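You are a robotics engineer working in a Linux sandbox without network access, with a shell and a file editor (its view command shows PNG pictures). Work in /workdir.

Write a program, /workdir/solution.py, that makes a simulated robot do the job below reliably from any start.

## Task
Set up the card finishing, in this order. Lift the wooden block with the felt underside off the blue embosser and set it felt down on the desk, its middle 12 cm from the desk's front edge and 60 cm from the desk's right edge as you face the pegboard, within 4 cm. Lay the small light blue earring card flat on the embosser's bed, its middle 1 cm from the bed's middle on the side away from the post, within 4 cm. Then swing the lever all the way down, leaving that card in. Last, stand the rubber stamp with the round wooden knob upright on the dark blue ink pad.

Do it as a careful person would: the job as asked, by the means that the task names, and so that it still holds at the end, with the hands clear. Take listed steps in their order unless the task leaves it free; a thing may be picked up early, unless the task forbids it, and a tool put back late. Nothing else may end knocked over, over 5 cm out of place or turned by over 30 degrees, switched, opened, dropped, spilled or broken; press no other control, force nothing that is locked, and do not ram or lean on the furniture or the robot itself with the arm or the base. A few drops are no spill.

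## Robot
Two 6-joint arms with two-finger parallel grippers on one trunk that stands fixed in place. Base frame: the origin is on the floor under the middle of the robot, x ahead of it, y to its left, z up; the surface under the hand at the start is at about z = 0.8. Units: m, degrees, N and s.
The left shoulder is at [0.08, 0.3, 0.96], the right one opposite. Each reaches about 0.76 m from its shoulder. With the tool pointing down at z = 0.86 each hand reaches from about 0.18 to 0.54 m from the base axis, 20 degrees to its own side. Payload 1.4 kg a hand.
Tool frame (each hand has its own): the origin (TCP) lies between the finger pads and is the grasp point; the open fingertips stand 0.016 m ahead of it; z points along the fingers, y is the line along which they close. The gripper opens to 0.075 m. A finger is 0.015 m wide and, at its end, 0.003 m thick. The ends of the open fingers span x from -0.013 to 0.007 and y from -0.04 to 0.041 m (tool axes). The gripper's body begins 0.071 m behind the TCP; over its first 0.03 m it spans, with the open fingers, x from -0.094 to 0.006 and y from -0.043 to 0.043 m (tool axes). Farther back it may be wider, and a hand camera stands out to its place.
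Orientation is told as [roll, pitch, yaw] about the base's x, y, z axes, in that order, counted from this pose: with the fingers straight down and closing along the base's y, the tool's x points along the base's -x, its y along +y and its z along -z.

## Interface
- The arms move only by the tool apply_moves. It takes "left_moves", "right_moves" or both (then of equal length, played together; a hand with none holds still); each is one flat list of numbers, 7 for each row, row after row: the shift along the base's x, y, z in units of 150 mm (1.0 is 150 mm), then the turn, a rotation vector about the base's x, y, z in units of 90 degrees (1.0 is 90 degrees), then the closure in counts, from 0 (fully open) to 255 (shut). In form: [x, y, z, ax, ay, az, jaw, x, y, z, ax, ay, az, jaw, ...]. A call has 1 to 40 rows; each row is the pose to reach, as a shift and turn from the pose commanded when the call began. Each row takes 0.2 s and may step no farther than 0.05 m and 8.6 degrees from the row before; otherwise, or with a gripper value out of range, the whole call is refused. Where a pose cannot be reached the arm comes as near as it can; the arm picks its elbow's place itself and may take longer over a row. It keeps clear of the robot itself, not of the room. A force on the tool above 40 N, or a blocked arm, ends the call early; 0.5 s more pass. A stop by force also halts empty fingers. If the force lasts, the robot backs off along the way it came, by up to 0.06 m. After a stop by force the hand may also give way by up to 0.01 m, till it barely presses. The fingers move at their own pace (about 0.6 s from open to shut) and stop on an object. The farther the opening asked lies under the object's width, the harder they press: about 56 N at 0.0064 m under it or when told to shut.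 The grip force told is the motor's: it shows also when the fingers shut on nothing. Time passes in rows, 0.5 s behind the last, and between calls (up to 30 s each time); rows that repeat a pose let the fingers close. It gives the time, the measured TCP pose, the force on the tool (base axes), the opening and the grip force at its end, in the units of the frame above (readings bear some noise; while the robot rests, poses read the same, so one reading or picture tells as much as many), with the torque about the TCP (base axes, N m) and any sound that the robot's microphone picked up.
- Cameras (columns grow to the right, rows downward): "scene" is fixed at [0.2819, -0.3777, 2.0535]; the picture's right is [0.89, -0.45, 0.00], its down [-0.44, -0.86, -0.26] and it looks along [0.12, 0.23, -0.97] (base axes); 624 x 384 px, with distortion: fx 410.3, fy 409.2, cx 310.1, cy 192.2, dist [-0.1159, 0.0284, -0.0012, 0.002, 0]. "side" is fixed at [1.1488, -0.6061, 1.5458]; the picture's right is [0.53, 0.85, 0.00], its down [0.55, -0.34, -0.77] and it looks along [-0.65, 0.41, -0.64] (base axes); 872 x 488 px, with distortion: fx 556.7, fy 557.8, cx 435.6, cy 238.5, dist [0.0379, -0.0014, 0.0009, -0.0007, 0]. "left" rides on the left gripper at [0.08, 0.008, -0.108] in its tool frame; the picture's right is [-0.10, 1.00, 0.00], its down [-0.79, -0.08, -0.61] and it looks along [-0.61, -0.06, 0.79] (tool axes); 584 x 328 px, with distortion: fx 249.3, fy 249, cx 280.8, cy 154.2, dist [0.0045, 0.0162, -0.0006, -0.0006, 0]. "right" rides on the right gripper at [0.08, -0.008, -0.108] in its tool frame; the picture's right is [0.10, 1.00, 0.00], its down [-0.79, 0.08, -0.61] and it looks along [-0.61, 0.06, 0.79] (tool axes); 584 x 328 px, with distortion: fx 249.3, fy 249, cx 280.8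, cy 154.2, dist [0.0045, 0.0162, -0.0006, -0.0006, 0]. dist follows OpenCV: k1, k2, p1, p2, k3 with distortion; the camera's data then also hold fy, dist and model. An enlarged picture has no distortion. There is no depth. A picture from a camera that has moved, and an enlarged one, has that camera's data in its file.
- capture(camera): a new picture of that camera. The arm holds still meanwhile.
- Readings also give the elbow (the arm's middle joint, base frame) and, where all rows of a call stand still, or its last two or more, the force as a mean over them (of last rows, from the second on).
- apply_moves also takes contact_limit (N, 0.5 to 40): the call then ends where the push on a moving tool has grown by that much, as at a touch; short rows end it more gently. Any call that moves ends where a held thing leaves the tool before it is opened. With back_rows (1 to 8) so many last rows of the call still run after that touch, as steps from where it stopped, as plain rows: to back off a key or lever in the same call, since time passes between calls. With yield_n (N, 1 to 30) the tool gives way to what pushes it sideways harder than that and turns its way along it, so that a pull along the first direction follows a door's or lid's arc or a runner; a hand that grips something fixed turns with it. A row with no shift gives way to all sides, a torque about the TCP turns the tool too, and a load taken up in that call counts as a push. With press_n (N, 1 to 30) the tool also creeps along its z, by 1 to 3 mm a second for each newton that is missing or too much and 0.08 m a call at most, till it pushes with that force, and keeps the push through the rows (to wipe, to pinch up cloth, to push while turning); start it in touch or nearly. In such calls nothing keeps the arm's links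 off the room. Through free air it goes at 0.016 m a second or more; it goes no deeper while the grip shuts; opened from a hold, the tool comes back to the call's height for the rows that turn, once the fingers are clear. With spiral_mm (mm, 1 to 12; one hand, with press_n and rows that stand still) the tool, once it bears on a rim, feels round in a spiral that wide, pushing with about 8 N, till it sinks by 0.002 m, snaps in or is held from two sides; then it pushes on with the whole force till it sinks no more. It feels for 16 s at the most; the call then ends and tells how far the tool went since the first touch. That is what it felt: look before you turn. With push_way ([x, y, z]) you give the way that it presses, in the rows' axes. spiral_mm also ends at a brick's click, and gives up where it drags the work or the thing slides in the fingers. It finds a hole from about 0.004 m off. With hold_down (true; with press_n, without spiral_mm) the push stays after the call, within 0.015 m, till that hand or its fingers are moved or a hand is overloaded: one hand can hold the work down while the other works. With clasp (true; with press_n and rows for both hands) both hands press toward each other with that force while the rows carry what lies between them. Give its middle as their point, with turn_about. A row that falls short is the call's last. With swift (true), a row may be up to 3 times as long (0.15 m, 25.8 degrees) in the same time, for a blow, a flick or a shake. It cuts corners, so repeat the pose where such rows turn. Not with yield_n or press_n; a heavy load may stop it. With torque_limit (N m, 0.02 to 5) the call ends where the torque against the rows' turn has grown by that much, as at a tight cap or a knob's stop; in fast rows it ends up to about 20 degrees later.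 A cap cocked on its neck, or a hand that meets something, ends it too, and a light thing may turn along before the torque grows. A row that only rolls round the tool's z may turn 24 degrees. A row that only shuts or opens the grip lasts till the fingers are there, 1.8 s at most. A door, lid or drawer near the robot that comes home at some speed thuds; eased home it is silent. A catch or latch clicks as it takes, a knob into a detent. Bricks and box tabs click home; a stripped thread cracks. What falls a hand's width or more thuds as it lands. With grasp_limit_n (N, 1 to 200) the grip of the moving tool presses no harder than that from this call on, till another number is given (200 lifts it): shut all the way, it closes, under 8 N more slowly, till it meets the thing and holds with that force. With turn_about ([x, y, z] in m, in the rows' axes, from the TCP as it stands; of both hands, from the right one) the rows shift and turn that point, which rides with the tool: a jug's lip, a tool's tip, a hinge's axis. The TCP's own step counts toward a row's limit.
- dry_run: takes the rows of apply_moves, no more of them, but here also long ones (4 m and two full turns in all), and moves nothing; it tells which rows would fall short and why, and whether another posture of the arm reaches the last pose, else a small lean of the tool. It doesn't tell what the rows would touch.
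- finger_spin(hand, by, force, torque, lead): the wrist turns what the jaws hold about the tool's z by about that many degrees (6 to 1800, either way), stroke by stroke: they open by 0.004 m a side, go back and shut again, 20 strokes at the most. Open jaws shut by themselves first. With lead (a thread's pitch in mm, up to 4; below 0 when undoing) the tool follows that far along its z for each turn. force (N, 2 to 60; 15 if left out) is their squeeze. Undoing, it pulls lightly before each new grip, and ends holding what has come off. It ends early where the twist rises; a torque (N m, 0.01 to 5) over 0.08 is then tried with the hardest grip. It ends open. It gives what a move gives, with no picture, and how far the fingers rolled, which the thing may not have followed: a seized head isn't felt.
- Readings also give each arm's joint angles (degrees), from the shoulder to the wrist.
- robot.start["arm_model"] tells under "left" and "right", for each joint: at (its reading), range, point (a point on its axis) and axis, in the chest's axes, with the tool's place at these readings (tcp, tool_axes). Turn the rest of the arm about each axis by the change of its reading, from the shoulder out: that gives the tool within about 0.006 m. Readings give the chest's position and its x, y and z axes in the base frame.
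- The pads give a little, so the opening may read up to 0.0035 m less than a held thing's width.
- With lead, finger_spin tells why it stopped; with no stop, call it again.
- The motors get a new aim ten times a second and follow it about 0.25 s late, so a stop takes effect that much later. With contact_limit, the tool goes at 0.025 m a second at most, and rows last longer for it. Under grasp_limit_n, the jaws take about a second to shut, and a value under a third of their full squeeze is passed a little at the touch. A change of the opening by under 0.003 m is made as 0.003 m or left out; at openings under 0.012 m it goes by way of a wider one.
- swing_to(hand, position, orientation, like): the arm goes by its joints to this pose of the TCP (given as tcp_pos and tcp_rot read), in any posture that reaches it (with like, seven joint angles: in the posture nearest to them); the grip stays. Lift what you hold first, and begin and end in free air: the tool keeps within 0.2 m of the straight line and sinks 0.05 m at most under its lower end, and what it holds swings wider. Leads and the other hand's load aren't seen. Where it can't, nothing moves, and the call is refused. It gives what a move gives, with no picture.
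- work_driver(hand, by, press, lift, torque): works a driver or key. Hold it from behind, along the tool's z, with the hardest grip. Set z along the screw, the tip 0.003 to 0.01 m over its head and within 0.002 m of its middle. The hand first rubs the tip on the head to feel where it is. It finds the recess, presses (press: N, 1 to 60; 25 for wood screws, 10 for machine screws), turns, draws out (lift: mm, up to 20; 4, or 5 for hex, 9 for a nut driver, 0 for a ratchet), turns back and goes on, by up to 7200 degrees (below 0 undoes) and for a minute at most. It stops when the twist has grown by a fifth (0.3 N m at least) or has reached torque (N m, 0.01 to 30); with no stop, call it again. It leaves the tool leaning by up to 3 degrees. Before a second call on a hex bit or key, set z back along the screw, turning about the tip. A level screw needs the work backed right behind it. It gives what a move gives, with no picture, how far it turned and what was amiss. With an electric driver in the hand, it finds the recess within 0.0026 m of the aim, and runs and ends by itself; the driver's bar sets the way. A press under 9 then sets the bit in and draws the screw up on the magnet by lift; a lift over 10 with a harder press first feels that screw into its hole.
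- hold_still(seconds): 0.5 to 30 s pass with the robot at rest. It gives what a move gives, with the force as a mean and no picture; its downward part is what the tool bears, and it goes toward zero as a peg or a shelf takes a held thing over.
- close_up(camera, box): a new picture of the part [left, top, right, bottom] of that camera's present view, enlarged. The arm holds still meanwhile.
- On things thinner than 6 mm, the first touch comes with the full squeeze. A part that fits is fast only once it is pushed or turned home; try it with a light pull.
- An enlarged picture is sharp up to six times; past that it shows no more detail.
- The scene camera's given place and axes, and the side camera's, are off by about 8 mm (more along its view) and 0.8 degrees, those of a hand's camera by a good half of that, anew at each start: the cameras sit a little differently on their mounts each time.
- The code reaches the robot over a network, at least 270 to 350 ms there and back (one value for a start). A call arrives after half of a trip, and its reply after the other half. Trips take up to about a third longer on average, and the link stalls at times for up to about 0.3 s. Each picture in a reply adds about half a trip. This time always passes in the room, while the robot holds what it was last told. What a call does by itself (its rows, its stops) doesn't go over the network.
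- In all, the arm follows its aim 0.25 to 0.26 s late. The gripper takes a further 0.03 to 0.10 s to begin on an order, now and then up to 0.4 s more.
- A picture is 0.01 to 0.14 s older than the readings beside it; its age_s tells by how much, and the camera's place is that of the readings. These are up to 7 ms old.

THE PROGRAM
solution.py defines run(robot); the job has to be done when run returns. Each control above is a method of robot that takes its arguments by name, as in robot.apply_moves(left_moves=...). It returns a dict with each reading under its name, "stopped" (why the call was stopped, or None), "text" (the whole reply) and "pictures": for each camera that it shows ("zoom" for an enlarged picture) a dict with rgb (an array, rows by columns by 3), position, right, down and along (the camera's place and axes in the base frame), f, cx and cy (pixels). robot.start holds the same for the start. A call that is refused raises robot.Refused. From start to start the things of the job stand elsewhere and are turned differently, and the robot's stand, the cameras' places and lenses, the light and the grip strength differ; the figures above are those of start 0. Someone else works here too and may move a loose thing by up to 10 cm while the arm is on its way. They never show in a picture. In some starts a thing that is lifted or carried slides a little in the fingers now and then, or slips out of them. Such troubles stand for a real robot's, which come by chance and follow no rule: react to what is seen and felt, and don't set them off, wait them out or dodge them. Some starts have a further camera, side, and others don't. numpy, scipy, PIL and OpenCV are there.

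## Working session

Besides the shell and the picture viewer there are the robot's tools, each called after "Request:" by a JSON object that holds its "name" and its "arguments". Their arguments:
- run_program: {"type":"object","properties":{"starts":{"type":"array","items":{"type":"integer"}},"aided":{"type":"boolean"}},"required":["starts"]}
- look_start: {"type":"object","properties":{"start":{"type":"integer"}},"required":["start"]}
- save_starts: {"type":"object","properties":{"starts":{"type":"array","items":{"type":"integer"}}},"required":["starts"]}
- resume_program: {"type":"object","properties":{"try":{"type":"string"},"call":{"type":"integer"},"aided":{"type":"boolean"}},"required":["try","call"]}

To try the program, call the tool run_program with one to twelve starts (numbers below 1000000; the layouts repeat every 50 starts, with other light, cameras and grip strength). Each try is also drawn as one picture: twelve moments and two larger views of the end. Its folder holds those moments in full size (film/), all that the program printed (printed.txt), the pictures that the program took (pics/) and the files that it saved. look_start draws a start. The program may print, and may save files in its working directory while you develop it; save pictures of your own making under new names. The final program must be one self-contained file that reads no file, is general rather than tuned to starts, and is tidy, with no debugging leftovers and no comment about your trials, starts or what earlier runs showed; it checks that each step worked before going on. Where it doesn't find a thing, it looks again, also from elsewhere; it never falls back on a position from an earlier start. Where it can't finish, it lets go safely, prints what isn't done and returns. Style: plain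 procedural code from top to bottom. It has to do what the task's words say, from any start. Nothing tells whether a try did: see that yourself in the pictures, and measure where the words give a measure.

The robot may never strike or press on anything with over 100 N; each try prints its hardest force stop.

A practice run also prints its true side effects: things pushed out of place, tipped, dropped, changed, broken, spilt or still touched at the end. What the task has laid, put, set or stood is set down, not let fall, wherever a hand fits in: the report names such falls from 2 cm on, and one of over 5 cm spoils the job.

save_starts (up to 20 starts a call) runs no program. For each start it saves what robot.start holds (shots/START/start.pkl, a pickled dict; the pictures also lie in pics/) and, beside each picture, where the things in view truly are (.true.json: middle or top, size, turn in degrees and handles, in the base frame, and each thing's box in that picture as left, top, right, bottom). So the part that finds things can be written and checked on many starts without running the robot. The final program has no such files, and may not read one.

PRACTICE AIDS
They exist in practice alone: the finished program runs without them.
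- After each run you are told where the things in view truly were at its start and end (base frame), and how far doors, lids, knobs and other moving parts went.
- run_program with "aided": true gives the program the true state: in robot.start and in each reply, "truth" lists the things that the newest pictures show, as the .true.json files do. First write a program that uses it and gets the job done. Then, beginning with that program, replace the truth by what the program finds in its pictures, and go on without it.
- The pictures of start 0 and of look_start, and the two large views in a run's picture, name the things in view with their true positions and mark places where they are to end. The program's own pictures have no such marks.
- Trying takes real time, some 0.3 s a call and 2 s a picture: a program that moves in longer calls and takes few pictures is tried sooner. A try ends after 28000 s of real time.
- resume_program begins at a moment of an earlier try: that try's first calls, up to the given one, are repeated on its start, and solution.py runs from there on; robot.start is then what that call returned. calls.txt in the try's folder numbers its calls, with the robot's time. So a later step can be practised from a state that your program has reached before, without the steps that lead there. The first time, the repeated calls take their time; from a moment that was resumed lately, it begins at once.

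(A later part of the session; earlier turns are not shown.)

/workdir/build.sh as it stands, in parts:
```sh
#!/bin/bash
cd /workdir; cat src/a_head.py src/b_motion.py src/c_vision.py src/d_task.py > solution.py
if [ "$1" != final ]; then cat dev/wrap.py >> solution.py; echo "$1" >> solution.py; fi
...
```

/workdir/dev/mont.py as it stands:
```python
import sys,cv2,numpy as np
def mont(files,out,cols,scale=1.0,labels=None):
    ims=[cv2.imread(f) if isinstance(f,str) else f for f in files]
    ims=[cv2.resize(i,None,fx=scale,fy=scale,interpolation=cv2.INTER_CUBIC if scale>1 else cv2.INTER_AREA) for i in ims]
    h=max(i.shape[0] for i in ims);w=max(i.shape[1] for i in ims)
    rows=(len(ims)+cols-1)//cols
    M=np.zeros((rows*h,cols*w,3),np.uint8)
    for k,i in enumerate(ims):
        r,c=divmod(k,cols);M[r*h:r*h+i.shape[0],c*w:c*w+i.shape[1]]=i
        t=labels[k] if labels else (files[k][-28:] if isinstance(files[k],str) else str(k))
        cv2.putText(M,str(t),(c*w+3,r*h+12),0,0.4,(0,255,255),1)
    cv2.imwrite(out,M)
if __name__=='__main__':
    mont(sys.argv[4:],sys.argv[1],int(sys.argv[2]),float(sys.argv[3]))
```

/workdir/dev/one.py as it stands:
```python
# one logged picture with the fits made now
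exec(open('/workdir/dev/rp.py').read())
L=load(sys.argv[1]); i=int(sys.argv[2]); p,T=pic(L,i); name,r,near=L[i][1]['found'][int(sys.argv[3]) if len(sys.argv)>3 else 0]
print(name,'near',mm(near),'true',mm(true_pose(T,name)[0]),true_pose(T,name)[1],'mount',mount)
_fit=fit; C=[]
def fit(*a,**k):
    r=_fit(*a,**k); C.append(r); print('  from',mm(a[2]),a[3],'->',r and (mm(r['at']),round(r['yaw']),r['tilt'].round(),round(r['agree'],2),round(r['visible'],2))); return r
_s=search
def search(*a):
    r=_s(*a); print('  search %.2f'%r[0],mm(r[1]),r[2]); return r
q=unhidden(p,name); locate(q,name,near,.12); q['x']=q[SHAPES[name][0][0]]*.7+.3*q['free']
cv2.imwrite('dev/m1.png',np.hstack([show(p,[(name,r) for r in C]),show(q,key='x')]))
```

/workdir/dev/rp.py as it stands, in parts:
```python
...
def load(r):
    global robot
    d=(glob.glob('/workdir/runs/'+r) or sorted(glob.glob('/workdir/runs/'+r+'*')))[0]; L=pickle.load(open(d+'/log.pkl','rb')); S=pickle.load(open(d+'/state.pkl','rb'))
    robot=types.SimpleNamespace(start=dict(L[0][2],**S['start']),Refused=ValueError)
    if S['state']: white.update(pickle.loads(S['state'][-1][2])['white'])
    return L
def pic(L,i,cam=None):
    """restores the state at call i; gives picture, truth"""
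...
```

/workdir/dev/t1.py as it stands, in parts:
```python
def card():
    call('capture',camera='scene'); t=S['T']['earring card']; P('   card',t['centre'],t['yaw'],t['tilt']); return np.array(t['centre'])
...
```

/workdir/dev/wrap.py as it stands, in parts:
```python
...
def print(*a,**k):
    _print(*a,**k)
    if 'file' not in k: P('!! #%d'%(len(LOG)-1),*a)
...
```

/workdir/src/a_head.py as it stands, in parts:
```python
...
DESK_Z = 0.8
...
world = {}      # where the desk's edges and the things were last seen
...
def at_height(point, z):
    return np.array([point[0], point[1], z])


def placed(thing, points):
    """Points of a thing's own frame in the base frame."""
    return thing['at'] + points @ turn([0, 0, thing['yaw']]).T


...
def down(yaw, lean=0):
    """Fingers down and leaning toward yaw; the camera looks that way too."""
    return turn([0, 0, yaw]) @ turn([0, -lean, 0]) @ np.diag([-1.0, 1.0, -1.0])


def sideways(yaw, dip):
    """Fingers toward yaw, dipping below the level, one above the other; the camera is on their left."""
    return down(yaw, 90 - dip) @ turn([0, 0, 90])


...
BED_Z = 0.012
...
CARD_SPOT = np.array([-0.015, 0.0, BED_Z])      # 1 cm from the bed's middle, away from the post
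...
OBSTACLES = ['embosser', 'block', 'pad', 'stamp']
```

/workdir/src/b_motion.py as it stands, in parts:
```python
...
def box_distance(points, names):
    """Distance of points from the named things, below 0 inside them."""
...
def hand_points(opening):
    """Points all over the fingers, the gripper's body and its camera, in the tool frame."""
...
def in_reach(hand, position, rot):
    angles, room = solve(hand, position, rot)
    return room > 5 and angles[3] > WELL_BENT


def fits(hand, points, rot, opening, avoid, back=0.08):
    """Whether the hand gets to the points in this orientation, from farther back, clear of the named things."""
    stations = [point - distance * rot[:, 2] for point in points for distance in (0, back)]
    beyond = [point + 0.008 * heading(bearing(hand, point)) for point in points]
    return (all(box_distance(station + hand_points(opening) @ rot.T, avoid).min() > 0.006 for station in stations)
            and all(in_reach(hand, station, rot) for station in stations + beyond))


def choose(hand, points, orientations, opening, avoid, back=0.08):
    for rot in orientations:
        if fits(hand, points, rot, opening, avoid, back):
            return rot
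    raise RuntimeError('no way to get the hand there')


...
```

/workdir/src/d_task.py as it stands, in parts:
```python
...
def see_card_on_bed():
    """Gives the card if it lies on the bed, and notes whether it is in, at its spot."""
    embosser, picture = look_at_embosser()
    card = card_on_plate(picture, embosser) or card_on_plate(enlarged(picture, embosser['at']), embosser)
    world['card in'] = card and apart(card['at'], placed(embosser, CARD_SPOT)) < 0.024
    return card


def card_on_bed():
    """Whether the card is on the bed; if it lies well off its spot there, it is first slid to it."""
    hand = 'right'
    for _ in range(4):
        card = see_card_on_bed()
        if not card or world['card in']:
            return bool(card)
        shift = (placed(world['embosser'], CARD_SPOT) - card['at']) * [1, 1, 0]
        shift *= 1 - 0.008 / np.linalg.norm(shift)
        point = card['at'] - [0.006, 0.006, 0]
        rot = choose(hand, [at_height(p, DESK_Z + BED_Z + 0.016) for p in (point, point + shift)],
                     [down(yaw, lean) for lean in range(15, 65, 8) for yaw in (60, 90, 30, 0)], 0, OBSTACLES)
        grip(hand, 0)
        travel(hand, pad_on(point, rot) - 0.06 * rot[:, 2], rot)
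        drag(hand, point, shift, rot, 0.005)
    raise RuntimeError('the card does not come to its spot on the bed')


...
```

Request:
{"name": "run_program", "arguments": {"starts": [56,58,59,61,66,67], "aided": true}}

```text
start 56: the program ran to its end; ended at 487 s after 215 calls; force stops 0; side effects: none; picture: runs/045_start56/film.png
truly, at the start (base frame, m): felt wiping block middle [0.495, -0.045, 0.829], turned -90.0 degrees; desk front top [0.43, -0.05, 0.8], turned -90.0 degrees; earring card middle [0.396, -0.075, 0.8], turned -175.0 degrees; embosser bed top [0.51, 0.0, 0.812], turned -90.0 degrees; embosser lever middle [0.534, 0.0, 0.88], turned to -0.0 degrees (shut 0.0, open 45.0); rubber stamp middle [0.537, 0.234, 0.839], turned -124.0 degrees; ink pad middle [0.354, 0.095, 0.807], turned 6.0 degrees; blue jar lid middle [0.615, 0.315, 0.867], turned -90.0 degrees; blue bead jar middle [0.615, 0.315, 0.835], turned -90.0 degrees; red jar lid middle [0.615, 0.24, 0.867], turned -90.0 degrees; red bead jar middle [0.615, 0.24, 0.835], turned -90.0 degrees; white jar lid middle [0.615, 0.39, 0.867], turned -90.0 degrees; white bead jar middle [0.615, 0.39, 0.835], turned -90.0 degrees; bangle middle [0.62, 0.48, 0.803], turned -90.0 degrees; index card middle [0.615, -0.52, 0.801], turned -90.0 degrees; card embosser middle [0.515, 0.0, 0.821], turned -90.0 degrees
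truly, at the end (base frame, m): felt wiping block middle [0.408, -0.254, 0.817], turned -90.0 degrees; desk front top [0.43, -0.05, 0.8], turned -90.0 degrees; earring card middle [0.495, 0.041, 0.812], turned -141.0 degrees; embosser bed top [0.51, 0.0, 0.812], turned -90.0 degrees; embosser lever middle [0.534, 0.0, 0.88], turned to -0.0 degrees (shut 0.0, open 45.0); rubber stamp middle [0.537, 0.234, 0.839], turned -124.0 degrees; ink pad middle [0.354, 0.095, 0.807], turned 6.0 degrees
truly, parts that move: embosser lever turns from 0 (shut) to 45 (open) degrees: -0 at the start, -0 to -0 on the way, -0 at the end; wide shallow drawer slides from 0 (shut) to 360 (open) mm: 0 at the start, 0 to 0 on the way, 0 at the end; right top drawer slides from 0 (shut) to 360 (open) mm: 0 at the start, 0 to 0 on the way, 0 at the end; tare key slides from 0 (shut) to 2 (open) mm: -0 at the start, -0 to -0 on the way, -0 at the end; right middle drawer slides from 0 (shut) to 360 (open) mm: 0 at the start, 0 to 0 on the way, 0 at the end; counter plus key slides from 0 (shut) to 2 (open) mm: -0 at the start, -0 to -0 on the way, -0 at the end; counter zero key slides from 0 (shut) to 2 (open) mm: -0 at the start, -0 to -0 on the way, -0 at the end; mirror light key slides from 0 (shut) to 2 (open) mm: -0 at the start, -0 to -0 on the way, -0 at the end
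lay_card: no way to get the hand there
lay_card: no way to get the hand there
lay_card: no way to get the hand there
lay_card: no way to get the hand there
lay_card: no way to get the hand there
lay_card: no way to get the hand there
lay_card: no way to get the hand there
Not done: lay the card on the bed, swing the lever down, stand the stamp on the ink pad, make sure of the card, make sure of the block, make sure of the stamp

start 58: the program ran to its end; ended at 1058 s after 501 calls; force stops 0; side effects: none; picture: runs/045_start58/film.png
truly, at the start (base frame, m): felt wiping block middle [0.545, -0.095, 0.829], turned -90.0 degrees; desk front top [0.48, -0.1, 0.8], turned -90.0 degrees; earring card middle [0.432, -0.2, 0.8], turned -142.0 degrees; embosser bed top [0.56, -0.05, 0.812], turned -90.0 degrees; embosser lever middle [0.584, -0.05, 0.88], turned to -0.0 degrees (shut 0.0, open 45.0); rubber stamp middle [0.542, 0.149, 0.839], turned -165.0 degrees; ink pad middle [0.374, 0.089, 0.807], turned -58.0 degrees; blue jar lid middle [0.665, 0.265, 0.867], turned -90.0 degrees; white jar lid middle [0.665, 0.34, 0.867], turned -90.0 degrees; blue bead jar middle [0.665, 0.265, 0.835], turned -90.0 degrees; white bead jar middle [0.665, 0.34, 0.835], turned -90.0 degrees; red jar lid middle [0.665, 0.19, 0.867], turned -90.0 degrees; red bead jar middle [0.665, 0.19, 0.835], turned -90.0 degrees; bangle middle [0.67, 0.43, 0.803], turned -90.0 degrees; card embosser middle [0.565, -0.05, 0.821], turned -90.0 degrees; wide shallow drawer middle [0.543, -0.089, 0.698], slid to 0.0 (shut 0.0, open 0.36)
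truly, at the end (base frame, m): felt wiping block middle [0.454, -0.314, 0.817], turned -121.0 degrees; desk front top [0.48, -0.1, 0.8], turned -90.0 degrees; earring card middle [0.502, -0.048, 0.812], turned -147.0 degrees; embosser bed top [0.561, -0.05, 0.812], turned -90.0 degrees; embosser lever middle [0.585, -0.05, 0.88], turned to -0.0 degrees (shut 0.0, open 45.0); rubber stamp middle [0.542, 0.149, 0.839], turned -165.0 degrees; ink pad middle [0.374, 0.089, 0.807], turned -58.0 degrees
truly, parts that move: embosser lever turns from 0 (shut) to 45 (open) degrees: -0 at the start, -0 to -0 on the way, -0 at the end; wide shallow drawer slides from 0 (shut) to 360 (open) mm: 0 at the start, 0 to 0 on the way, 0 at the end; right top drawer slides from 0 (shut) to 360 (open) mm: 0 at the start, 0 to 0 on the way, 0 at the end; right middle drawer slides from 0 (shut) to 360 (open) mm: 0 at the start, 0 to 0 on the way, 0 at the end; counter plus key slides from 0 (shut) to 2 (open) mm: -0 at the start, -0 to -0 on the way, -0 at the end; counter zero key slides from 0 (shut) to 2 (open) mm: -0 at the start, -0 to -0 on the way, -0 at the end; tare key slides from 0 (shut) to 2 (open) mm: -0 at the start, -0 to -0 on the way, -0 at the end; mirror head turns from 0 (shut) to 35 (open) degrees: 0 at the start, 0 to 0 on the way, 0 at the end
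get_card_ready: no sight of the card
lay_card: the card does not come to its spot on the bed
lay_card: the fingertips did not land on the card
lay_card: the fingertips did not land on the card
lay_card: the fingertips did not land on the card
lay_card: the card does not come to its spot on the bed
lay_card: the fingertips did not land on the card
lay_card: the fingertips did not land on the card
Not done: lay the card on the bed, swing the lever down, stand the stamp on the ink pad, make sure of the card, make sure of the block, make sure of the stamp

start 59: the program ran to its end; ended at 558 s after 239 calls; force stops 7, the hardest at 47 N; side effects: none; picture: runs/045_start59/film.png
truly, at the start (base frame, m): felt wiping block middle [0.495, -0.095, 0.829], turned -90.0 degrees; desk front top [0.43, -0.1, 0.8], turned -90.0 degrees; earring card middle [0.541, -0.202, 0.8], turned 173.0 degrees; embosser bed top [0.51, -0.05, 0.812], turned -90.0 degrees; embosser lever middle [0.534, -0.05, 0.88], turned to -0.0 degrees (shut 0.0, open 45.0); rubber stamp middle [0.46, 0.168, 0.839], turned 133.0 degrees; ink pad middle [0.341, 0.008, 0.807], turned 97.0 degrees; blue jar lid middle [0.615, 0.265, 0.867], turned -90.0 degrees; white jar lid middle [0.615, 0.34, 0.867], turned -90.0 degrees; blue bead jar middle [0.615, 0.265, 0.835], turned -90.0 degrees; white bead jar middle [0.615, 0.34, 0.835], turned -90.0 degrees; red jar lid middle [0.615, 0.19, 0.867], turned -90.0 degrees; red bead jar middle [0.615, 0.19, 0.835], turned -90.0 degrees; bangle middle [0.62, 0.43, 0.803], turned -90.0 degrees; card embosser middle [0.515, -0.05, 0.821], turned -90.0 degrees; wide shallow drawer middle [0.493, -0.089, 0.698], slid to 0.0 (shut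 0.0, open 0.36)
truly, at the end (base frame, m): felt wiping block middle [0.403, -0.307, 0.817], turned -90.0 degrees; desk front top [0.43, -0.1, 0.8], turned -90.0 degrees; earring card middle [0.5, -0.095, 0.812], turned -147.0 degrees; embosser bed top [0.51, -0.05, 0.812], turned -90.0 degrees; embosser lever middle [0.534, -0.05, 0.88], turned to -0.0 degrees (shut 0.0, open 45.0); rubber stamp middle [0.46, 0.168, 0.839], turned 133.0 degrees; ink pad middle [0.341, 0.008, 0.807], turned 97.0 degrees
truly, parts that move: embosser lever turns from 0 (shut) to 45 (open) degrees: -0 at the start, -0 to -0 on the way, -0 at the end; wide shallow drawer slides from 0 (shut) to 360 (open) mm: 0 at the start, 0 to 0 on the way, 0 at the end; right top drawer slides from 0 (shut) to 360 (open) mm: 0 at the start, 0 to 0 on the way, 0 at the end; tare key slides from 0 (shut) to 2 (open) mm: -0 at the start, -0 to -0 on the way, -0 at the end; counter plus key slides from 0 (shut) to 2 (open) mm: -0 at the start, -0 to -0 on the way, -0 at the end; right middle drawer slides from 0 (shut) to 360 (open) mm: 0 at the start, 0 to 0 on the way, 0 at the end; counter zero key slides from 0 (shut) to 2 (open) mm: -0 at the start, -0 to -0 on the way, -0 at the end; mirror head turns from 0 (shut) to 35 (open) degrees: 0 at the start, 0 to 0 on the way, 0 at the end
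lay_card: stopped in row 4 (right hand): the force on the tool passed its limit at 46 N (the readings are from after the stop); the commanded pose is now the measured one
lay_card: stopped in row 3 (right hand): the force on the tool passed its limit at 42 N (the readings are from after the stop); the commanded pose is now the measured one
lay_card: stopped in row 3 (right hand): the force on the tool passed its limit at 47 N (the readings are from after the stop); the commanded pose is now the measured one
lay_card: stopped in row 3 (right hand): the force on the tool passed its limit at 41 N (the readings are from after the stop); the commanded pose is now the measured one
lay_card: stopped in row 3 (right hand): the force on the tool passed its limit at 45 N (the readings are from after the stop); the commanded pose is now the measured one
lay_card: stopped in row 3 (right hand): the force on the tool passed its limit at 44 N (the readings are from after the stop); the commanded pose is now the measured one
lay_card: stopped in row 3 (right hand): the force on the tool passed its limit at 44 N (the readings are from after the stop); the commanded pose is now the measured one
Not done: lay the card on the bed, swing the lever down, stand the stamp on the ink pad, make sure of the card, make sure of the block, make sure of the stamp

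start 61: the program ran to its end; ended at 1523 s after 700 calls; force stops 0; side effects: none; picture: runs/045_start61/film.png
truly, at the start (base frame, m): felt wiping block middle [0.495, 0.005, 0.829], turned -90.0 degrees; desk front top [0.43, 0.0, 0.8], turned -90.0 degrees; earring card middle [0.554, -0.076, 0.8], turned -8.0 degrees; embosser bed top [0.51, 0.05, 0.812], turned -90.0 degrees; embosser lever middle [0.534, 0.05, 0.88], turned to -0.0 degrees (shut 0.0, open 45.0); rubber stamp middle [0.49, 0.356, 0.839], turned -1.0 degrees; ink pad middle [0.367, 0.106, 0.807], turned -140.0 degrees; red jar lid middle [0.615, 0.29, 0.867], turned -90.0 degrees; red bead jar middle [0.615, 0.29, 0.835], turned -90.0 degrees; blue jar lid middle [0.615, 0.365, 0.867], turned -90.0 degrees; blue bead jar middle [0.615, 0.365, 0.835], turned -90.0 degrees; white jar lid middle [0.615, 0.44, 0.867], turned -90.0 degrees; white bead jar middle [0.615, 0.44, 0.835], turned -90.0 degrees; index card middle [0.615, -0.47, 0.801], turned -90.0 degrees; card embosser middle [0.515, 0.05, 0.821], turned -90.0 degrees; bangle middle [0.62, 0.53, 0.803], turned -90.0 degrees
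truly, at the end (base frame, m): felt wiping block middle [0.411, -0.199, 0.817], turned -90.0 degrees; desk front top [0.43, 0.0, 0.8], turned -90.0 degrees; earring card middle [0.376, -0.618, 0.8], turned -17.0 degrees; embosser bed top [0.51, 0.05, 0.812], turned -90.0 degrees; embosser lever middle [0.534, 0.05, 0.88], turned to -0.0 degrees (shut 0.0, open 45.0); rubber stamp middle [0.49, 0.356, 0.839], turned -1.0 degrees; ink pad middle [0.367, 0.106, 0.807], turned -140.0 degrees
truly, parts that move: embosser lever turns from 0 (shut) to 45 (open) degrees: -0 at the start, -0 to -0 on the way, -0 at the end; right top drawer slides from 0 (shut) to 360 (open) mm: 0 at the start, 0 to 0 on the way, 0 at the end; wide shallow drawer slides from 0 (shut) to 360 (open) mm: 0 at the start, 0 to 0 on the way, 0 at the end; counter plus key slides from 0 (shut) to 2 (open) mm: -0 at the start, -0 to -0 on the way, -0 at the end; tare key slides from 0 (shut) to 2 (open) mm: -0 at the start, -0 to -0 on the way, -0 at the end; counter zero key slides from 0 (shut) to 2 (open) mm: -0 at the start, -0 to -0 on the way, -0 at the end; mirror light key slides from 0 (shut) to 2 (open) mm: -0 at the start, -0 to -0 on the way, -0 at the end; mirror head turns from 0 (shut) to 35 (open) degrees: 0 at the start, 0 to 0 on the way, 0 at the end
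lay_card: no sight of the embosser
lay_card: no sight of the embosser
lay_card: no sight of the embosser
lay_card: no sight of the embosser
lay_card: no sight of the embosser
lay_card: no sight of the embosser
lay_card: no sight of the embosser
Not done: lay the card on the bed, swing the lever down, stand the stamp on the ink pad, make sure of the card, make sure of the block, make sure of the stamp

start 66: the program ran to its end; ended at 575 s after 242 calls; force stops 7, the hardest at 51 N; side effects: none; picture: runs/045_start66/film.png
truly, at the start (base frame, m): felt wiping block middle [0.445, -0.095, 0.829], turned -90.0 degrees; desk front top [0.38, -0.1, 0.8], turned -90.0 degrees; earring card middle [0.492, -0.292, 0.8], turned -86.0 degrees; embosser bed top [0.46, -0.05, 0.812], turned -90.0 degrees; embosser lever middle [0.484, -0.05, 0.88], turned to -0.0 degrees (shut 0.0, open 45.0); rubber stamp middle [0.479, 0.259, 0.839], turned 33.0 degrees; ink pad middle [0.353, 0.127, 0.807], turned -28.0 degrees; blue jar lid middle [0.565, 0.265, 0.867], turned -90.0 degrees; white jar lid middle [0.565, 0.34, 0.867], turned -90.0 degrees; blue bead jar middle [0.565, 0.265, 0.835], turned -90.0 degrees; white bead jar middle [0.565, 0.34, 0.835], turned -90.0 degrees; red jar lid middle [0.565, 0.19, 0.867], turned -90.0 degrees; red bead jar middle [0.565, 0.19, 0.835], turned -90.0 degrees; bangle middle [0.57, 0.43, 0.803], turned -90.0 degrees; card embosser middle [0.465, -0.05, 0.821], turned -90.0 degrees; bangle middle [0.57, 0.515, 0.803], turned -90.0 degrees
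truly, at the end (base frame, m): felt wiping block middle [0.347, -0.287, 0.817], turned -89.0 degrees; desk front top [0.38, -0.1, 0.8], turned -90.0 degrees; earring card middle [0.407, -0.012, 0.812], turned -53.0 degrees; embosser bed top [0.46, -0.05, 0.812], turned -90.0 degrees; embosser lever middle [0.484, -0.05, 0.88], turned to -0.0 degrees (shut 0.0, open 45.0); rubber stamp middle [0.479, 0.259, 0.839], turned 33.0 degrees; ink pad middle [0.353, 0.127, 0.807], turned -28.0 degrees
truly, parts that move: embosser lever turns from 0 (shut) to 45 (open) degrees: -0 at the start, -0 to -0 on the way, -0 at the end; tare key slides from 0 (shut) to 2 (open) mm: -0 at the start, -0 to -0 on the way, -0 at the end; counter plus key slides from 0 (shut) to 2 (open) mm: -0 at the start, -0 to -0 on the way, -0 at the end; wide shallow drawer slides from 0 (shut) to 360 (open) mm: 0 at the start, 0 to 0 on the way, 0 at the end; counter zero key slides from 0 (shut) to 2 (open) mm: -0 at the start, -0 to -0 on the way, -0 at the end; right top drawer slides from 0 (shut) to 360 (open) mm: 0 at the start, 0 to 0 on the way, 0 at the end; right middle drawer slides from 0 (shut) to 360 (open) mm: 0 at the start, 0 to 0 on the way, 0 at the end; mirror light key slides from 0 (shut) to 2 (open) mm: -0 at the start, -0 to -0 on the way, -0 at the end
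lay_card: stopped in row 3 (right hand): the force on the tool passed its limit at 51 N (the readings are from after the stop); the commanded pose is now the measured one
lay_card: stopped in row 3 (right hand): the force on the tool passed its limit at 50 N (the readings are from after the stop); the commanded pose is now the measured one
lay_card: stopped in row 3 (right hand): the force on the tool passed its limit at 46 N (the readings are from after the stop); the commanded pose is now the measured one
lay_card: stopped in row 3 (right hand): the force on the tool passed its limit at 50 N (the readings are from after the stop); the commanded pose is now the measured one
lay_card: stopped in row 3 (right hand): the force on the tool passed its limit at 50 N (the readings are from after the stop); the commanded pose is now the measured one
lay_card: stopped in row 3 (right hand): the force on the tool passed its limit at 47 N (the readings are from after the stop); the commanded pose is now the measured one
lay_card: stopped in row 2 (right hand): the force on the tool passed its limit at 45 N (the readings are from after the stop); the commanded pose is now the measured one
Not done: lay the card on the bed, swing the lever down, stand the stamp on the ink pad, make sure of the card, make sure of the block, make sure of the stamp

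start 67: the program ran to its end; ended at 1606 s after 809 calls; force stops 0; side effects: none; picture: runs/045_start67/film.png
truly, at the start (base frame, m): felt wiping block middle [0.495, -0.045, 0.829], turned -90.0 degrees; desk front top [0.43, -0.05, 0.8], turned -90.0 degrees; earring card middle [0.35, -0.07, 0.8], turned 178.0 degrees; embosser bed top [0.51, 0.0, 0.812], turned -90.0 degrees; embosser lever middle [0.534, 0.0, 0.88], turned to -0.0 degrees (shut 0.0, open 45.0); rubber stamp middle [0.44, 0.243, 0.839], turned 122.0 degrees; ink pad middle [0.382, 0.046, 0.807], turned 167.0 degrees; blue jar lid middle [0.615, 0.315, 0.867], turned -90.0 degrees; blue bead jar middle [0.615, 0.315, 0.835], turned -90.0 degrees; red jar lid middle [0.615, 0.24, 0.867], turned -90.0 degrees; red bead jar middle [0.615, 0.24, 0.835], turned -90.0 degrees; white jar lid middle [0.615, 0.39, 0.867], turned -90.0 degrees; white bead jar middle [0.615, 0.39, 0.835], turned -90.0 degrees; bangle middle [0.62, 0.48, 0.803], turned -90.0 degrees; index card middle [0.615, -0.52, 0.801], turned -90.0 degrees; card embosser middle [0.515, 0.0, 0.821], turned -90.0 degrees
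truly, at the end (base frame, m): felt wiping block middle [0.406, -0.266, 0.817], turned -91.0 degrees; desk front top [0.43, -0.05, 0.8], turned -90.0 degrees; earring card middle [0.472, -0.046, 0.812], turned -141.0 degrees; embosser bed top [0.51, 0.0, 0.812], turned -90.0 degrees; embosser lever middle [0.534, 0.0, 0.88], turned to -0.0 degrees (shut 0.0, open 45.0); rubber stamp middle [0.44, 0.243, 0.839], turned 122.0 degrees; ink pad middle [0.343, 0.087, 0.807], turned 167.0 degrees
truly, parts that move: embosser lever turns from 0 (shut) to 45 (open) degrees: -0 at the start, -0 to -0 on the way, -0 at the end; wide shallow drawer slides from 0 (shut) to 360 (open) mm: 0 at the start, 0 to 0 on the way, 0 at the end; tare key slides from 0 (shut) to 2 (open) mm: -0 at the start, -0 to -0 on the way, -0 at the end; right top drawer slides from 0 (shut) to 360 (open) mm: 0 at the start, 0 to 0 on the way, 0 at the end; right middle drawer slides from 0 (shut) to 360 (open) mm: 0 at the start, 0 to 0 on the way, 0 at the end; counter zero key slides from 0 (shut) to 2 (open) mm: -0 at the start, -0 to -0 on the way, -0 at the end; counter plus key slides from 0 (shut) to 2 (open) mm: -0 at the start, -0 to -0 on the way, -0 at the end; mirror light key slides from 0 (shut) to 2 (open) mm: -0 at the start, -0 to -0 on the way, -0 at the end
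lay_card: the card does not come to its spot on the bed
lay_card: the card does not come to its spot on the bed
lay_card: the card does not come to its spot on the bed
lay_card: the card does not come to its spot on the bed
lay_card: the card does not come to its spot on the bed
lay_card: the card does not come to its spot on the bed
lay_card: the card does not come to its spot on the bed
Not done: lay the card on the bed, swing the lever down, stand the stamp on the ink pad, make sure of the card, make sure of the block, make sure of the stamp
```

```bash
cd /workdir && python3 dev/acc.py 045; for f in runs/045*/log.txt; do echo $f; sed -n '/== card_on_bed/,/== swing_lever/p' $f | grep -E "plate|drag|!!|STOPPED|travel|Err" | cut -c1-150 | head -12; done
```

```text
045_start56   block [-2 -4]   goal est [-2 -0]   seen off [5 7]     | card [-5 41]   emb [0 0]    lev -0.0 | stamp [197 119] dyaw 50 z 839 t 486
045_start58   block [-6 -14]  goal est [-5 -14]  seen off [-3 2]    | card [-49 2]   emb [1 0]    lev -0.0 | stamp [38 174]  dyaw 73 z 839 t 1057
045_start59   block [-7 -7]   goal est [-4 -4]   seen off [-4 -6]   | card [-0 -45]  emb [0 0]    lev -0.0 | stamp [144 -138] dyaw 36 z 839 t 557
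045_start61   block [1 1]     goal est [2 2]     seen off [-1 -4]   | card [-124 -668] emb [0 0]    lev -0.0 | stamp [-255 -112] dyaw -41 z 839 t 1523
045_start66   block [-13 13]  goal est [-7 15]   seen off [-13 7]   | card [-43 38]  emb [0 0]    lev -0.0 | stamp [49 176]  dyaw 61 z 839 t 575
045_start67   block [-4 -16]  goal est [-3 -16]  seen off [5 4]     | card [-28 -46] emb [0 0]    lev -0.0 | stamp [-59 -174] dyaw -45 z 839 t 1606
runs/045_start56/log.txt
 #140 travel right [434 -82 950] err [-1 1 -5] q [ 30  34   0  68  65  85 -19]
 #142 card on plate ('[-4 40 0]', 130) card[495 41 812] y-141 t0 embosser[515 0 821] y-90 t0
!! #142 lay_card: no way to get the hand there
 #148 travel right [112 -596 1000] err [2 -2 -2] q [-80   7   0  92  71  90   0]
 #151 travel right [435 -80 948] err [-2 -3 3] q [ 30  32   0  69  65  85 -19]
 #153 card on plate ('[-5 41 0]', 130) card[495 41 812] y-141 t0 embosser[515 0 821] y-90 t0
!! #153 lay_card: no way to get the hand there
 #159 travel right [112 -596 1000] err [2 -1 -2] q [-80   7   0  92  71  90   0]
 #162 travel right [435 -80 948] err [0 -1 3] q [ 30  32   0  69  64  85 -19]
 #164 card on plate ('[-6 40 0]', 130) card[495 41 812] y-141 t0 embosser[515 0 821] y-90 t0
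!! #164 lay_card: no way to get the hand there
 #170 travel right [112 -596 1000] err [1 -2 -2] q [-80   7   0  92  71  90   0]
runs/045_start58/log.txt
 #154 travel right [481 -133 943] err [-1 2 3] q [ 22  37   0  62  67  83 -27]
 #156 card on plate ('[-43 -4 0]', 145) card[507 -52 812] y-129 t0 embosser[565 -50 821] y-90 t0
 #159 travel right [446 -85 856] err [-0 -1 -4] q [ 29  18   0 133 -25  89  -1]
 #165 drag [499 -55 810] [35 3 0] card[502 -48 812] y-147 t0
 #168 travel right [485 -134 947] err [-0 2 -5] q [ 22  40   0  58  69  83 -27]
 #170 card on plate ('[-39 -3 0]', 35) card[502 -48 812] y-147 t0 embosser[566 -50 821] y-90 t0
 #173 travel right [471 -111 847] err [2 0 5] q [ 13  25   0 128 -26  50 -26]
 #188 drag [504 -53 811] [31 2 0] card[502 -48 812] y-147 t0
 #191 travel right [485 -134 947] err [0 0 -4] q [ 21  40   0  57  70  82 -28]
 #193 card on plate ('[-39 -3 0]', 35) card[502 -48 812] y-147 t0 embosser[566 -50 821] y-90 t0
 #196 travel right [469 -109 847] err [1 1 5] q [ 13  24   0 128 -27  50 -26]
 #209 drag [502 -51 811] [31 2 0] card[502 -48 812] y-147 t0
runs/045_start59/log.txt
 #122 travel right [440 -138 935] err [-1 -0 1] q [ 23  27   0  80  59  83 -26]
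 #124 card on plate ('[1 -44 0]', 125) card[500 -95 812] y-147 t0 embosser[515 -50 821] y-90 t0
 #127 travel right [435 -137 842] err [2 0 3] q [ 20  16   0 148 -47  82  -4]
#129 STOPPED stopped in row 4 (right hand): the force on the tool passed its limit at 46 N (the readings are from after the stop); the commanded pose 
!! #129 lay_card: stopped in row 4 (right hand): the force on the tool passed its limit at 46 N (the readings are from after the stop); the commanded 
 #136 travel right [112 -596 1000] err [2 1 0] q [-80   6   0  93  71  90   0]
 #139 travel right [434 -143 948] err [-1 -3 2] q [ 22  26   0  79  62  83 -26]
 #141 card on plate ('[1 -44 0]', 125) card[500 -95 812] y-147 t0 embosser[515 -50 821] y-90 t0
 #144 travel right [435 -137 842] err [1 2 5] q [ 21  16   0 148 -47  82  -5]
#146 STOPPED stopped in row 3 (right hand): the force on the tool passed its limit at 42 N (the readings are from after the stop); the commanded pose 
!! #146 lay_card: stopped in row 3 (right hand): the force on the tool passed its limit at 42 N (the readings are from after the stop); the commanded 
 #153 travel right [112 -596 1000] err [2 0 0] q [-80   6   0  93  71  90   0]
runs/045_start61/log.txt
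 #154 travel right [437 -42 948] err [-2 -3 3] q [ 34  38   0  59  68  86 -15]
 #156 card on plate None card[372 -606 800] y-6 t0 embosser[515 50 821] y-90 t0
 #157 card on plate None card[372 -606 800] y-6 t0 embosser[515 50 821] y-90 t0
 #160 travel right [378 -606 876] err [2 2 3] q [-44  53   0  51  76  90   1]
 #170 drag [378 -599 801] [-27 -1 0] card[398 -538 800] y-6 t0
 #172 travel right [346 -601 877] err [1 2 -6] q [-46  47   0  64  70  90  -1]
 #175 travel right [400 -532 878] err [0 0 -6] q [-35  46   0  65  70  90   9]
 #184 drag [403 -527 800] [-54 -69 0] card[355 -595 800] y-11 t0
 #185 travel right [346 -601 876] err [1 3 -4] q [-46  46   0  64  70  90  -1]
 #189 travel right [112 -595 1000] err [1 -0 -2] q [-80   7   0  92  71  90   0]
 #193 travel right [375 -547 875] err [1 -3 4] q [-37  26   0  95  46 105  51]
 #206 drag [365 -588 797] [-30 -0 0] card[325 -600 800] y-12 t0
runs/045_start66/log.txt
 #125 travel right [376 -135 943] err [-2 1 0] q [ 28  14   0  96  56  84 -21]
 #127 card on plate ('[-44 36 0]', 40) card[407 -13 812] y-50 t0 embosser[465 -50 821] y-90 t0
 #130 travel right [341 -52 845] err [2 2 3] q [ 47  11   0 155 -48 105   8]
#132 STOPPED stopped in row 3 (right hand): the force on the tool passed its limit at 51 N (the readings are from after the stop); the commanded pose 
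!! #132 lay_card: stopped in row 3 (right hand): the force on the tool passed its limit at 51 N (the readings are from after the stop); the commanded 
 #139 travel right [112 -596 1000] err [0 1 -0] q [-80   6   0  93  71  90   0]
 #142 travel right [382 -135 948] err [-1 -2 0] q [ 27  16   0  93  58  84 -22]
 #144 card on plate ('[-44 36 0]', 40) card[407 -13 812] y-51 t0 embosser[465 -50 821] y-90 t0
 #147 travel right [339 -50 845] err [1 0 4] q [ 48  10   0 156 -48 106   8]
#149 STOPPED stopped in row 3 (right hand): the force on the tool passed its limit at 50 N (the readings are from after the stop); the commanded pose 
!! #149 lay_card: stopped in row 3 (right hand): the force on the tool passed its limit at 50 N (the readings are from after the stop); the commanded 
 #156 travel right [112 -596 1000] err [1 0 0] q [-80   6   0  92  71  90   0]
runs/045_start67/log.txt
 #135 travel right [438 -88 942] err [-1 -1 2] q [ 29  32   0  70  63  84 -20]
 #137 card on plate ('[-29 -45 0]', 130) card[472 -46 812] y-141 t0 embosser[515 0 821] y-90 t0
 #140 travel right [467 -114 847] err [0 0 6] q [  8  36   0 100  28  28 -72]
 #154 drag [467 -47 811] [24 38 0] card[472 -46 812] y-141 t0
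 #157 travel right [438 -87 947] err [-1 0 -3] q [ 29  33   0  69  64  84 -20]
 #159 card on plate ('[-29 -45 0]', 130) card[472 -46 812] y-141 t0 embosser[515 0 821] y-90 t0
 #162 travel right [467 -114 847] err [3 1 4] q [  8  36   0  99  28  29 -72]
 #176 drag [467 -47 811] [24 38 0] card[472 -46 812] y-141 t0
 #179 travel right [438 -87 947] err [0 0 -3] q [ 29  34   0  68  65  84 -20]
 #181 card on plate ('[-29 -45 0]', 130) card[472 -46 812] y-141 t0 embosser[515 0 821] y-90 t0
 #184 travel right [466 -114 847] err [2 0 5] q [  8  36   0 100  28  29 -73]
 #199 drag [466 -47 810] [25 39 0] card[472 -46 812] y-141 t0
```

```bash
cd /workdir && grep -m4 "right sees embosser NONE" runs/045_start61/log.txt; grep -B1 -m1 "right sees embosser NONE" runs/045_start61/log.txt | cut -c1-120; n=$(grep -m1 "right sees embosser NONE" runs/045_start61/log.txt | sed 's/ *#\([0-9]*\).*/\1/'); python3 dev/one.py 045_start61 $n 0; grep -h -A6 "== put_card_on_bed" runs/03[7-9]*/log.txt runs/04[01]*/log.txt | grep "sees embosser" | sed 's/.* a\(0\.[0-9]*\).*/\1/' | sort | tr '\n' ' '
```

```text
 #137 right sees embosser NONE
 #137 right sees embosser NONE
 #137 right sees embosser NONE
 #137 right sees embosser NONE
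 #136 move [496 -77 872] err [-0 -0 -4] 0  card[507 -71 863] y26 t37
 #137 right sees embosser NONE
embosser near [516 48 800] true [515 50 800] 0.0 mount {'right': array([-0.002,  0.001,  0.001]), 'left': array([ 0.003,  0.003, -0.   ])}
  search 0.25 [520 38 800] -35
  from [520 38 800] -35 -> None
  from [520 38 800] -35 -> ('[514 51 793]', 0, array([-1.,  2.]), np.float64(0.79), np.float64(0.11))
  from [516 48 800] 0.6308068236598108 -> None
  from [516 48 800] 0.6308068236598108 -> None
 #114 right sees embosser NONE 0.64 0.72 0.75 0.76 0.76 0.76 0.77 0.78 0.78 0.78 0.80 0.80 0.81 0.81 0.81 0.81 0.81 0.81 0.81 0.81 0.82 0.82 0.82 0.82 0.82 0.82 0.83 0.84 0.84 0.85 0.85 0.85 0.85 0.85 0.85 0.86 0.86 0.86 0.86 0.86 0.87 0.87 0.87 0.88 0.88 0.89 0.89 0.89 0.91 
```

View /workdir/dev/m1.png

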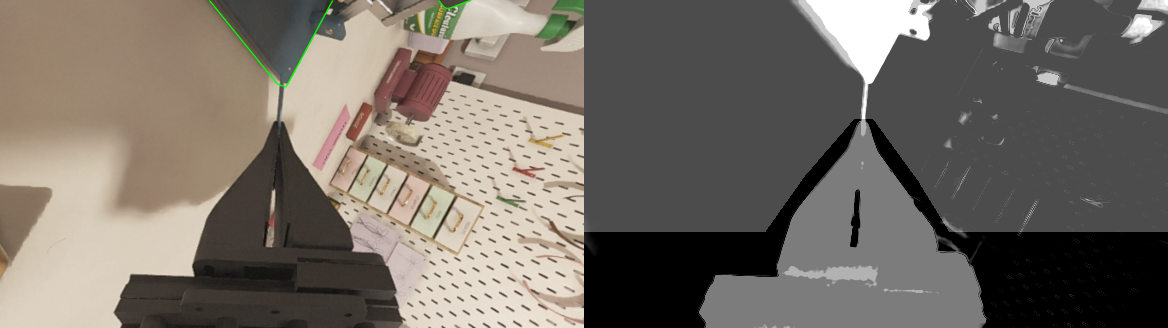

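```bash
cd /workdir && python3 - <<'E'
def rep(a,b):
    global s
    assert s.count(a)==1,(s.count(a),a); s=s.replace(a,b)
p='src/b_motion.py'; s=open(p).read()
rep('''    return (all(box_distance(station + hand_points(opening) @ rot.T, avoid).min() > 0.006 for station in stations)
            and all(in_reach(hand, station, rot) for station in stations + beyond))
''','''    body = np.array(stations)[:, None] + hand_points(opening) @ rot.T
    return (body[..., 2].min() > DESK_Z and box_distance(body, avoid).min() > 0.006
            and all(in_reach(hand, station, rot) for station in stations + beyond))
''')
rep("clear of the named things.\"\"\"\n    stations","clear of desk and things.\"\"\"\n    stations")
open(p,'w').write(s)
p='src/d_task.py'; s=open(p).read()
rep("CARD_SPOT)) < 0.024","CARD_SPOT)) < 0.028")
rep('''        point = card['at'] - [0.006, 0.006, 0]
        rot = choose(hand, [at_height(p, DESK_Z + BED_Z + 0.016) for p in (point, point + shift)],
                     [down(yaw, lean) for lean in range(15, 65, 8) for yaw in (60, 90, 30, 0)], 0, OBSTACLES)
''','''        point = card['at'] - [0.005, 0, 0]
        rot = choose(hand, [at_height(p, DESK_Z + BED_Z + 0.016) for p in (point, point + shift)],
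                     [sideways(yaw, dip) for dip in (60, 50, 40) for yaw in (40, 20, 60, 0, -20)], 0, OBSTACLES, 0.06)
''')
open(p,'w').write(s)
E
cat > dev/nf.py <<'E'
exec(open('/workdir/dev/rp.py').read())
L=load('045_start56'); pic(L,142)
for ex,ey in ((.465,-.05),(.515,0),(.565,.05),(.565,-.05),(.465,.05)):
    world.clear(); world['embosser']=dict(at=np.array([ex,ey,.8]),yaw=0); world['block']=dict(at=np.array([ex-.105,ey-.25,.8]),yaw=90)
    print('embosser',ex,ey)
    for dx in (-.04,-.02,0,.02,.04):
        row=[]
        for dy in (-.055,-.035,0,.035,.055):
            spot=placed(world['embosser'],CARD_SPOT); at=spot+[dx,dy,0]; shift=spot-at
            if np.linalg.norm(shift)<.028: row.append('   .   '); continue
            shift*=1-.008/np.linalg.norm(shift); point=at-[.005,0,0]; r='  NO   '
            for dip,yaw in itertools.product((60,50,40),(40,20,60,0,-20)):
                if fits('right',[at_height(p,DESK_Z+BED_Z+.016) for p in (point,point+shift)],sideways(yaw,dip),0,OBSTACLES,.06): r='%3d/%-3d'%(yaw,dip); break
            row.append(r)
        print('  ',dx,*row)
E
python3 dev/nf.py
```

```text
embosser 0.465 -0.05
   -0.04  20/50   20/50   20/50   20/50   20/50 
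   -0.02  40/50   20/50     .     20/40   20/40 
   0  40/50   40/50     .     20/40    NO   
   0.02  40/50   40/40     .      NO      NO   
   0.04  20/40   20/40    NO      NO      NO   
embosser 0.515 0
   -0.04  20/50   20/50   20/50   20/50   20/50 
   -0.02  40/50   20/50     .     20/40   20/40 
   0  40/50   40/50     .     20/40    NO   
   0.02  40/50   40/40     .      NO      NO   
   0.04  20/40   20/40    NO      NO      NO   
embosser 0.565 0.05
   -0.04  20/50   20/50   20/50   20/50   20/50 
   -0.02  40/50   20/50     .     20/40   20/40 
   0  40/50   40/50     .     20/40    NO   
   0.02  40/50   40/40     .      NO      NO   
   0.04  20/40   20/40    NO      NO      NO   
embosser 0.565 -0.05
   -0.04  20/50   20/50   20/50   20/50   20/50 
   -0.02  40/50   20/50     .     20/40   20/40 
   0  40/50   40/50     .     20/40    NO   
   0.02  40/50   40/40     .      NO      NO   
   0.04  20/40   20/40    NO      NO      NO   
embosser 0.465 0.05
   -0.04  20/50   20/50   40/40   40/40   40/40 
   -0.02  40/50   20/50     .     20/40    NO   
   0  40/50   40/50     .     20/40    NO   
   0.02  40/50   40/40     .      NO      NO   
   0.04  20/40   20/40    NO      NO      NO   
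```

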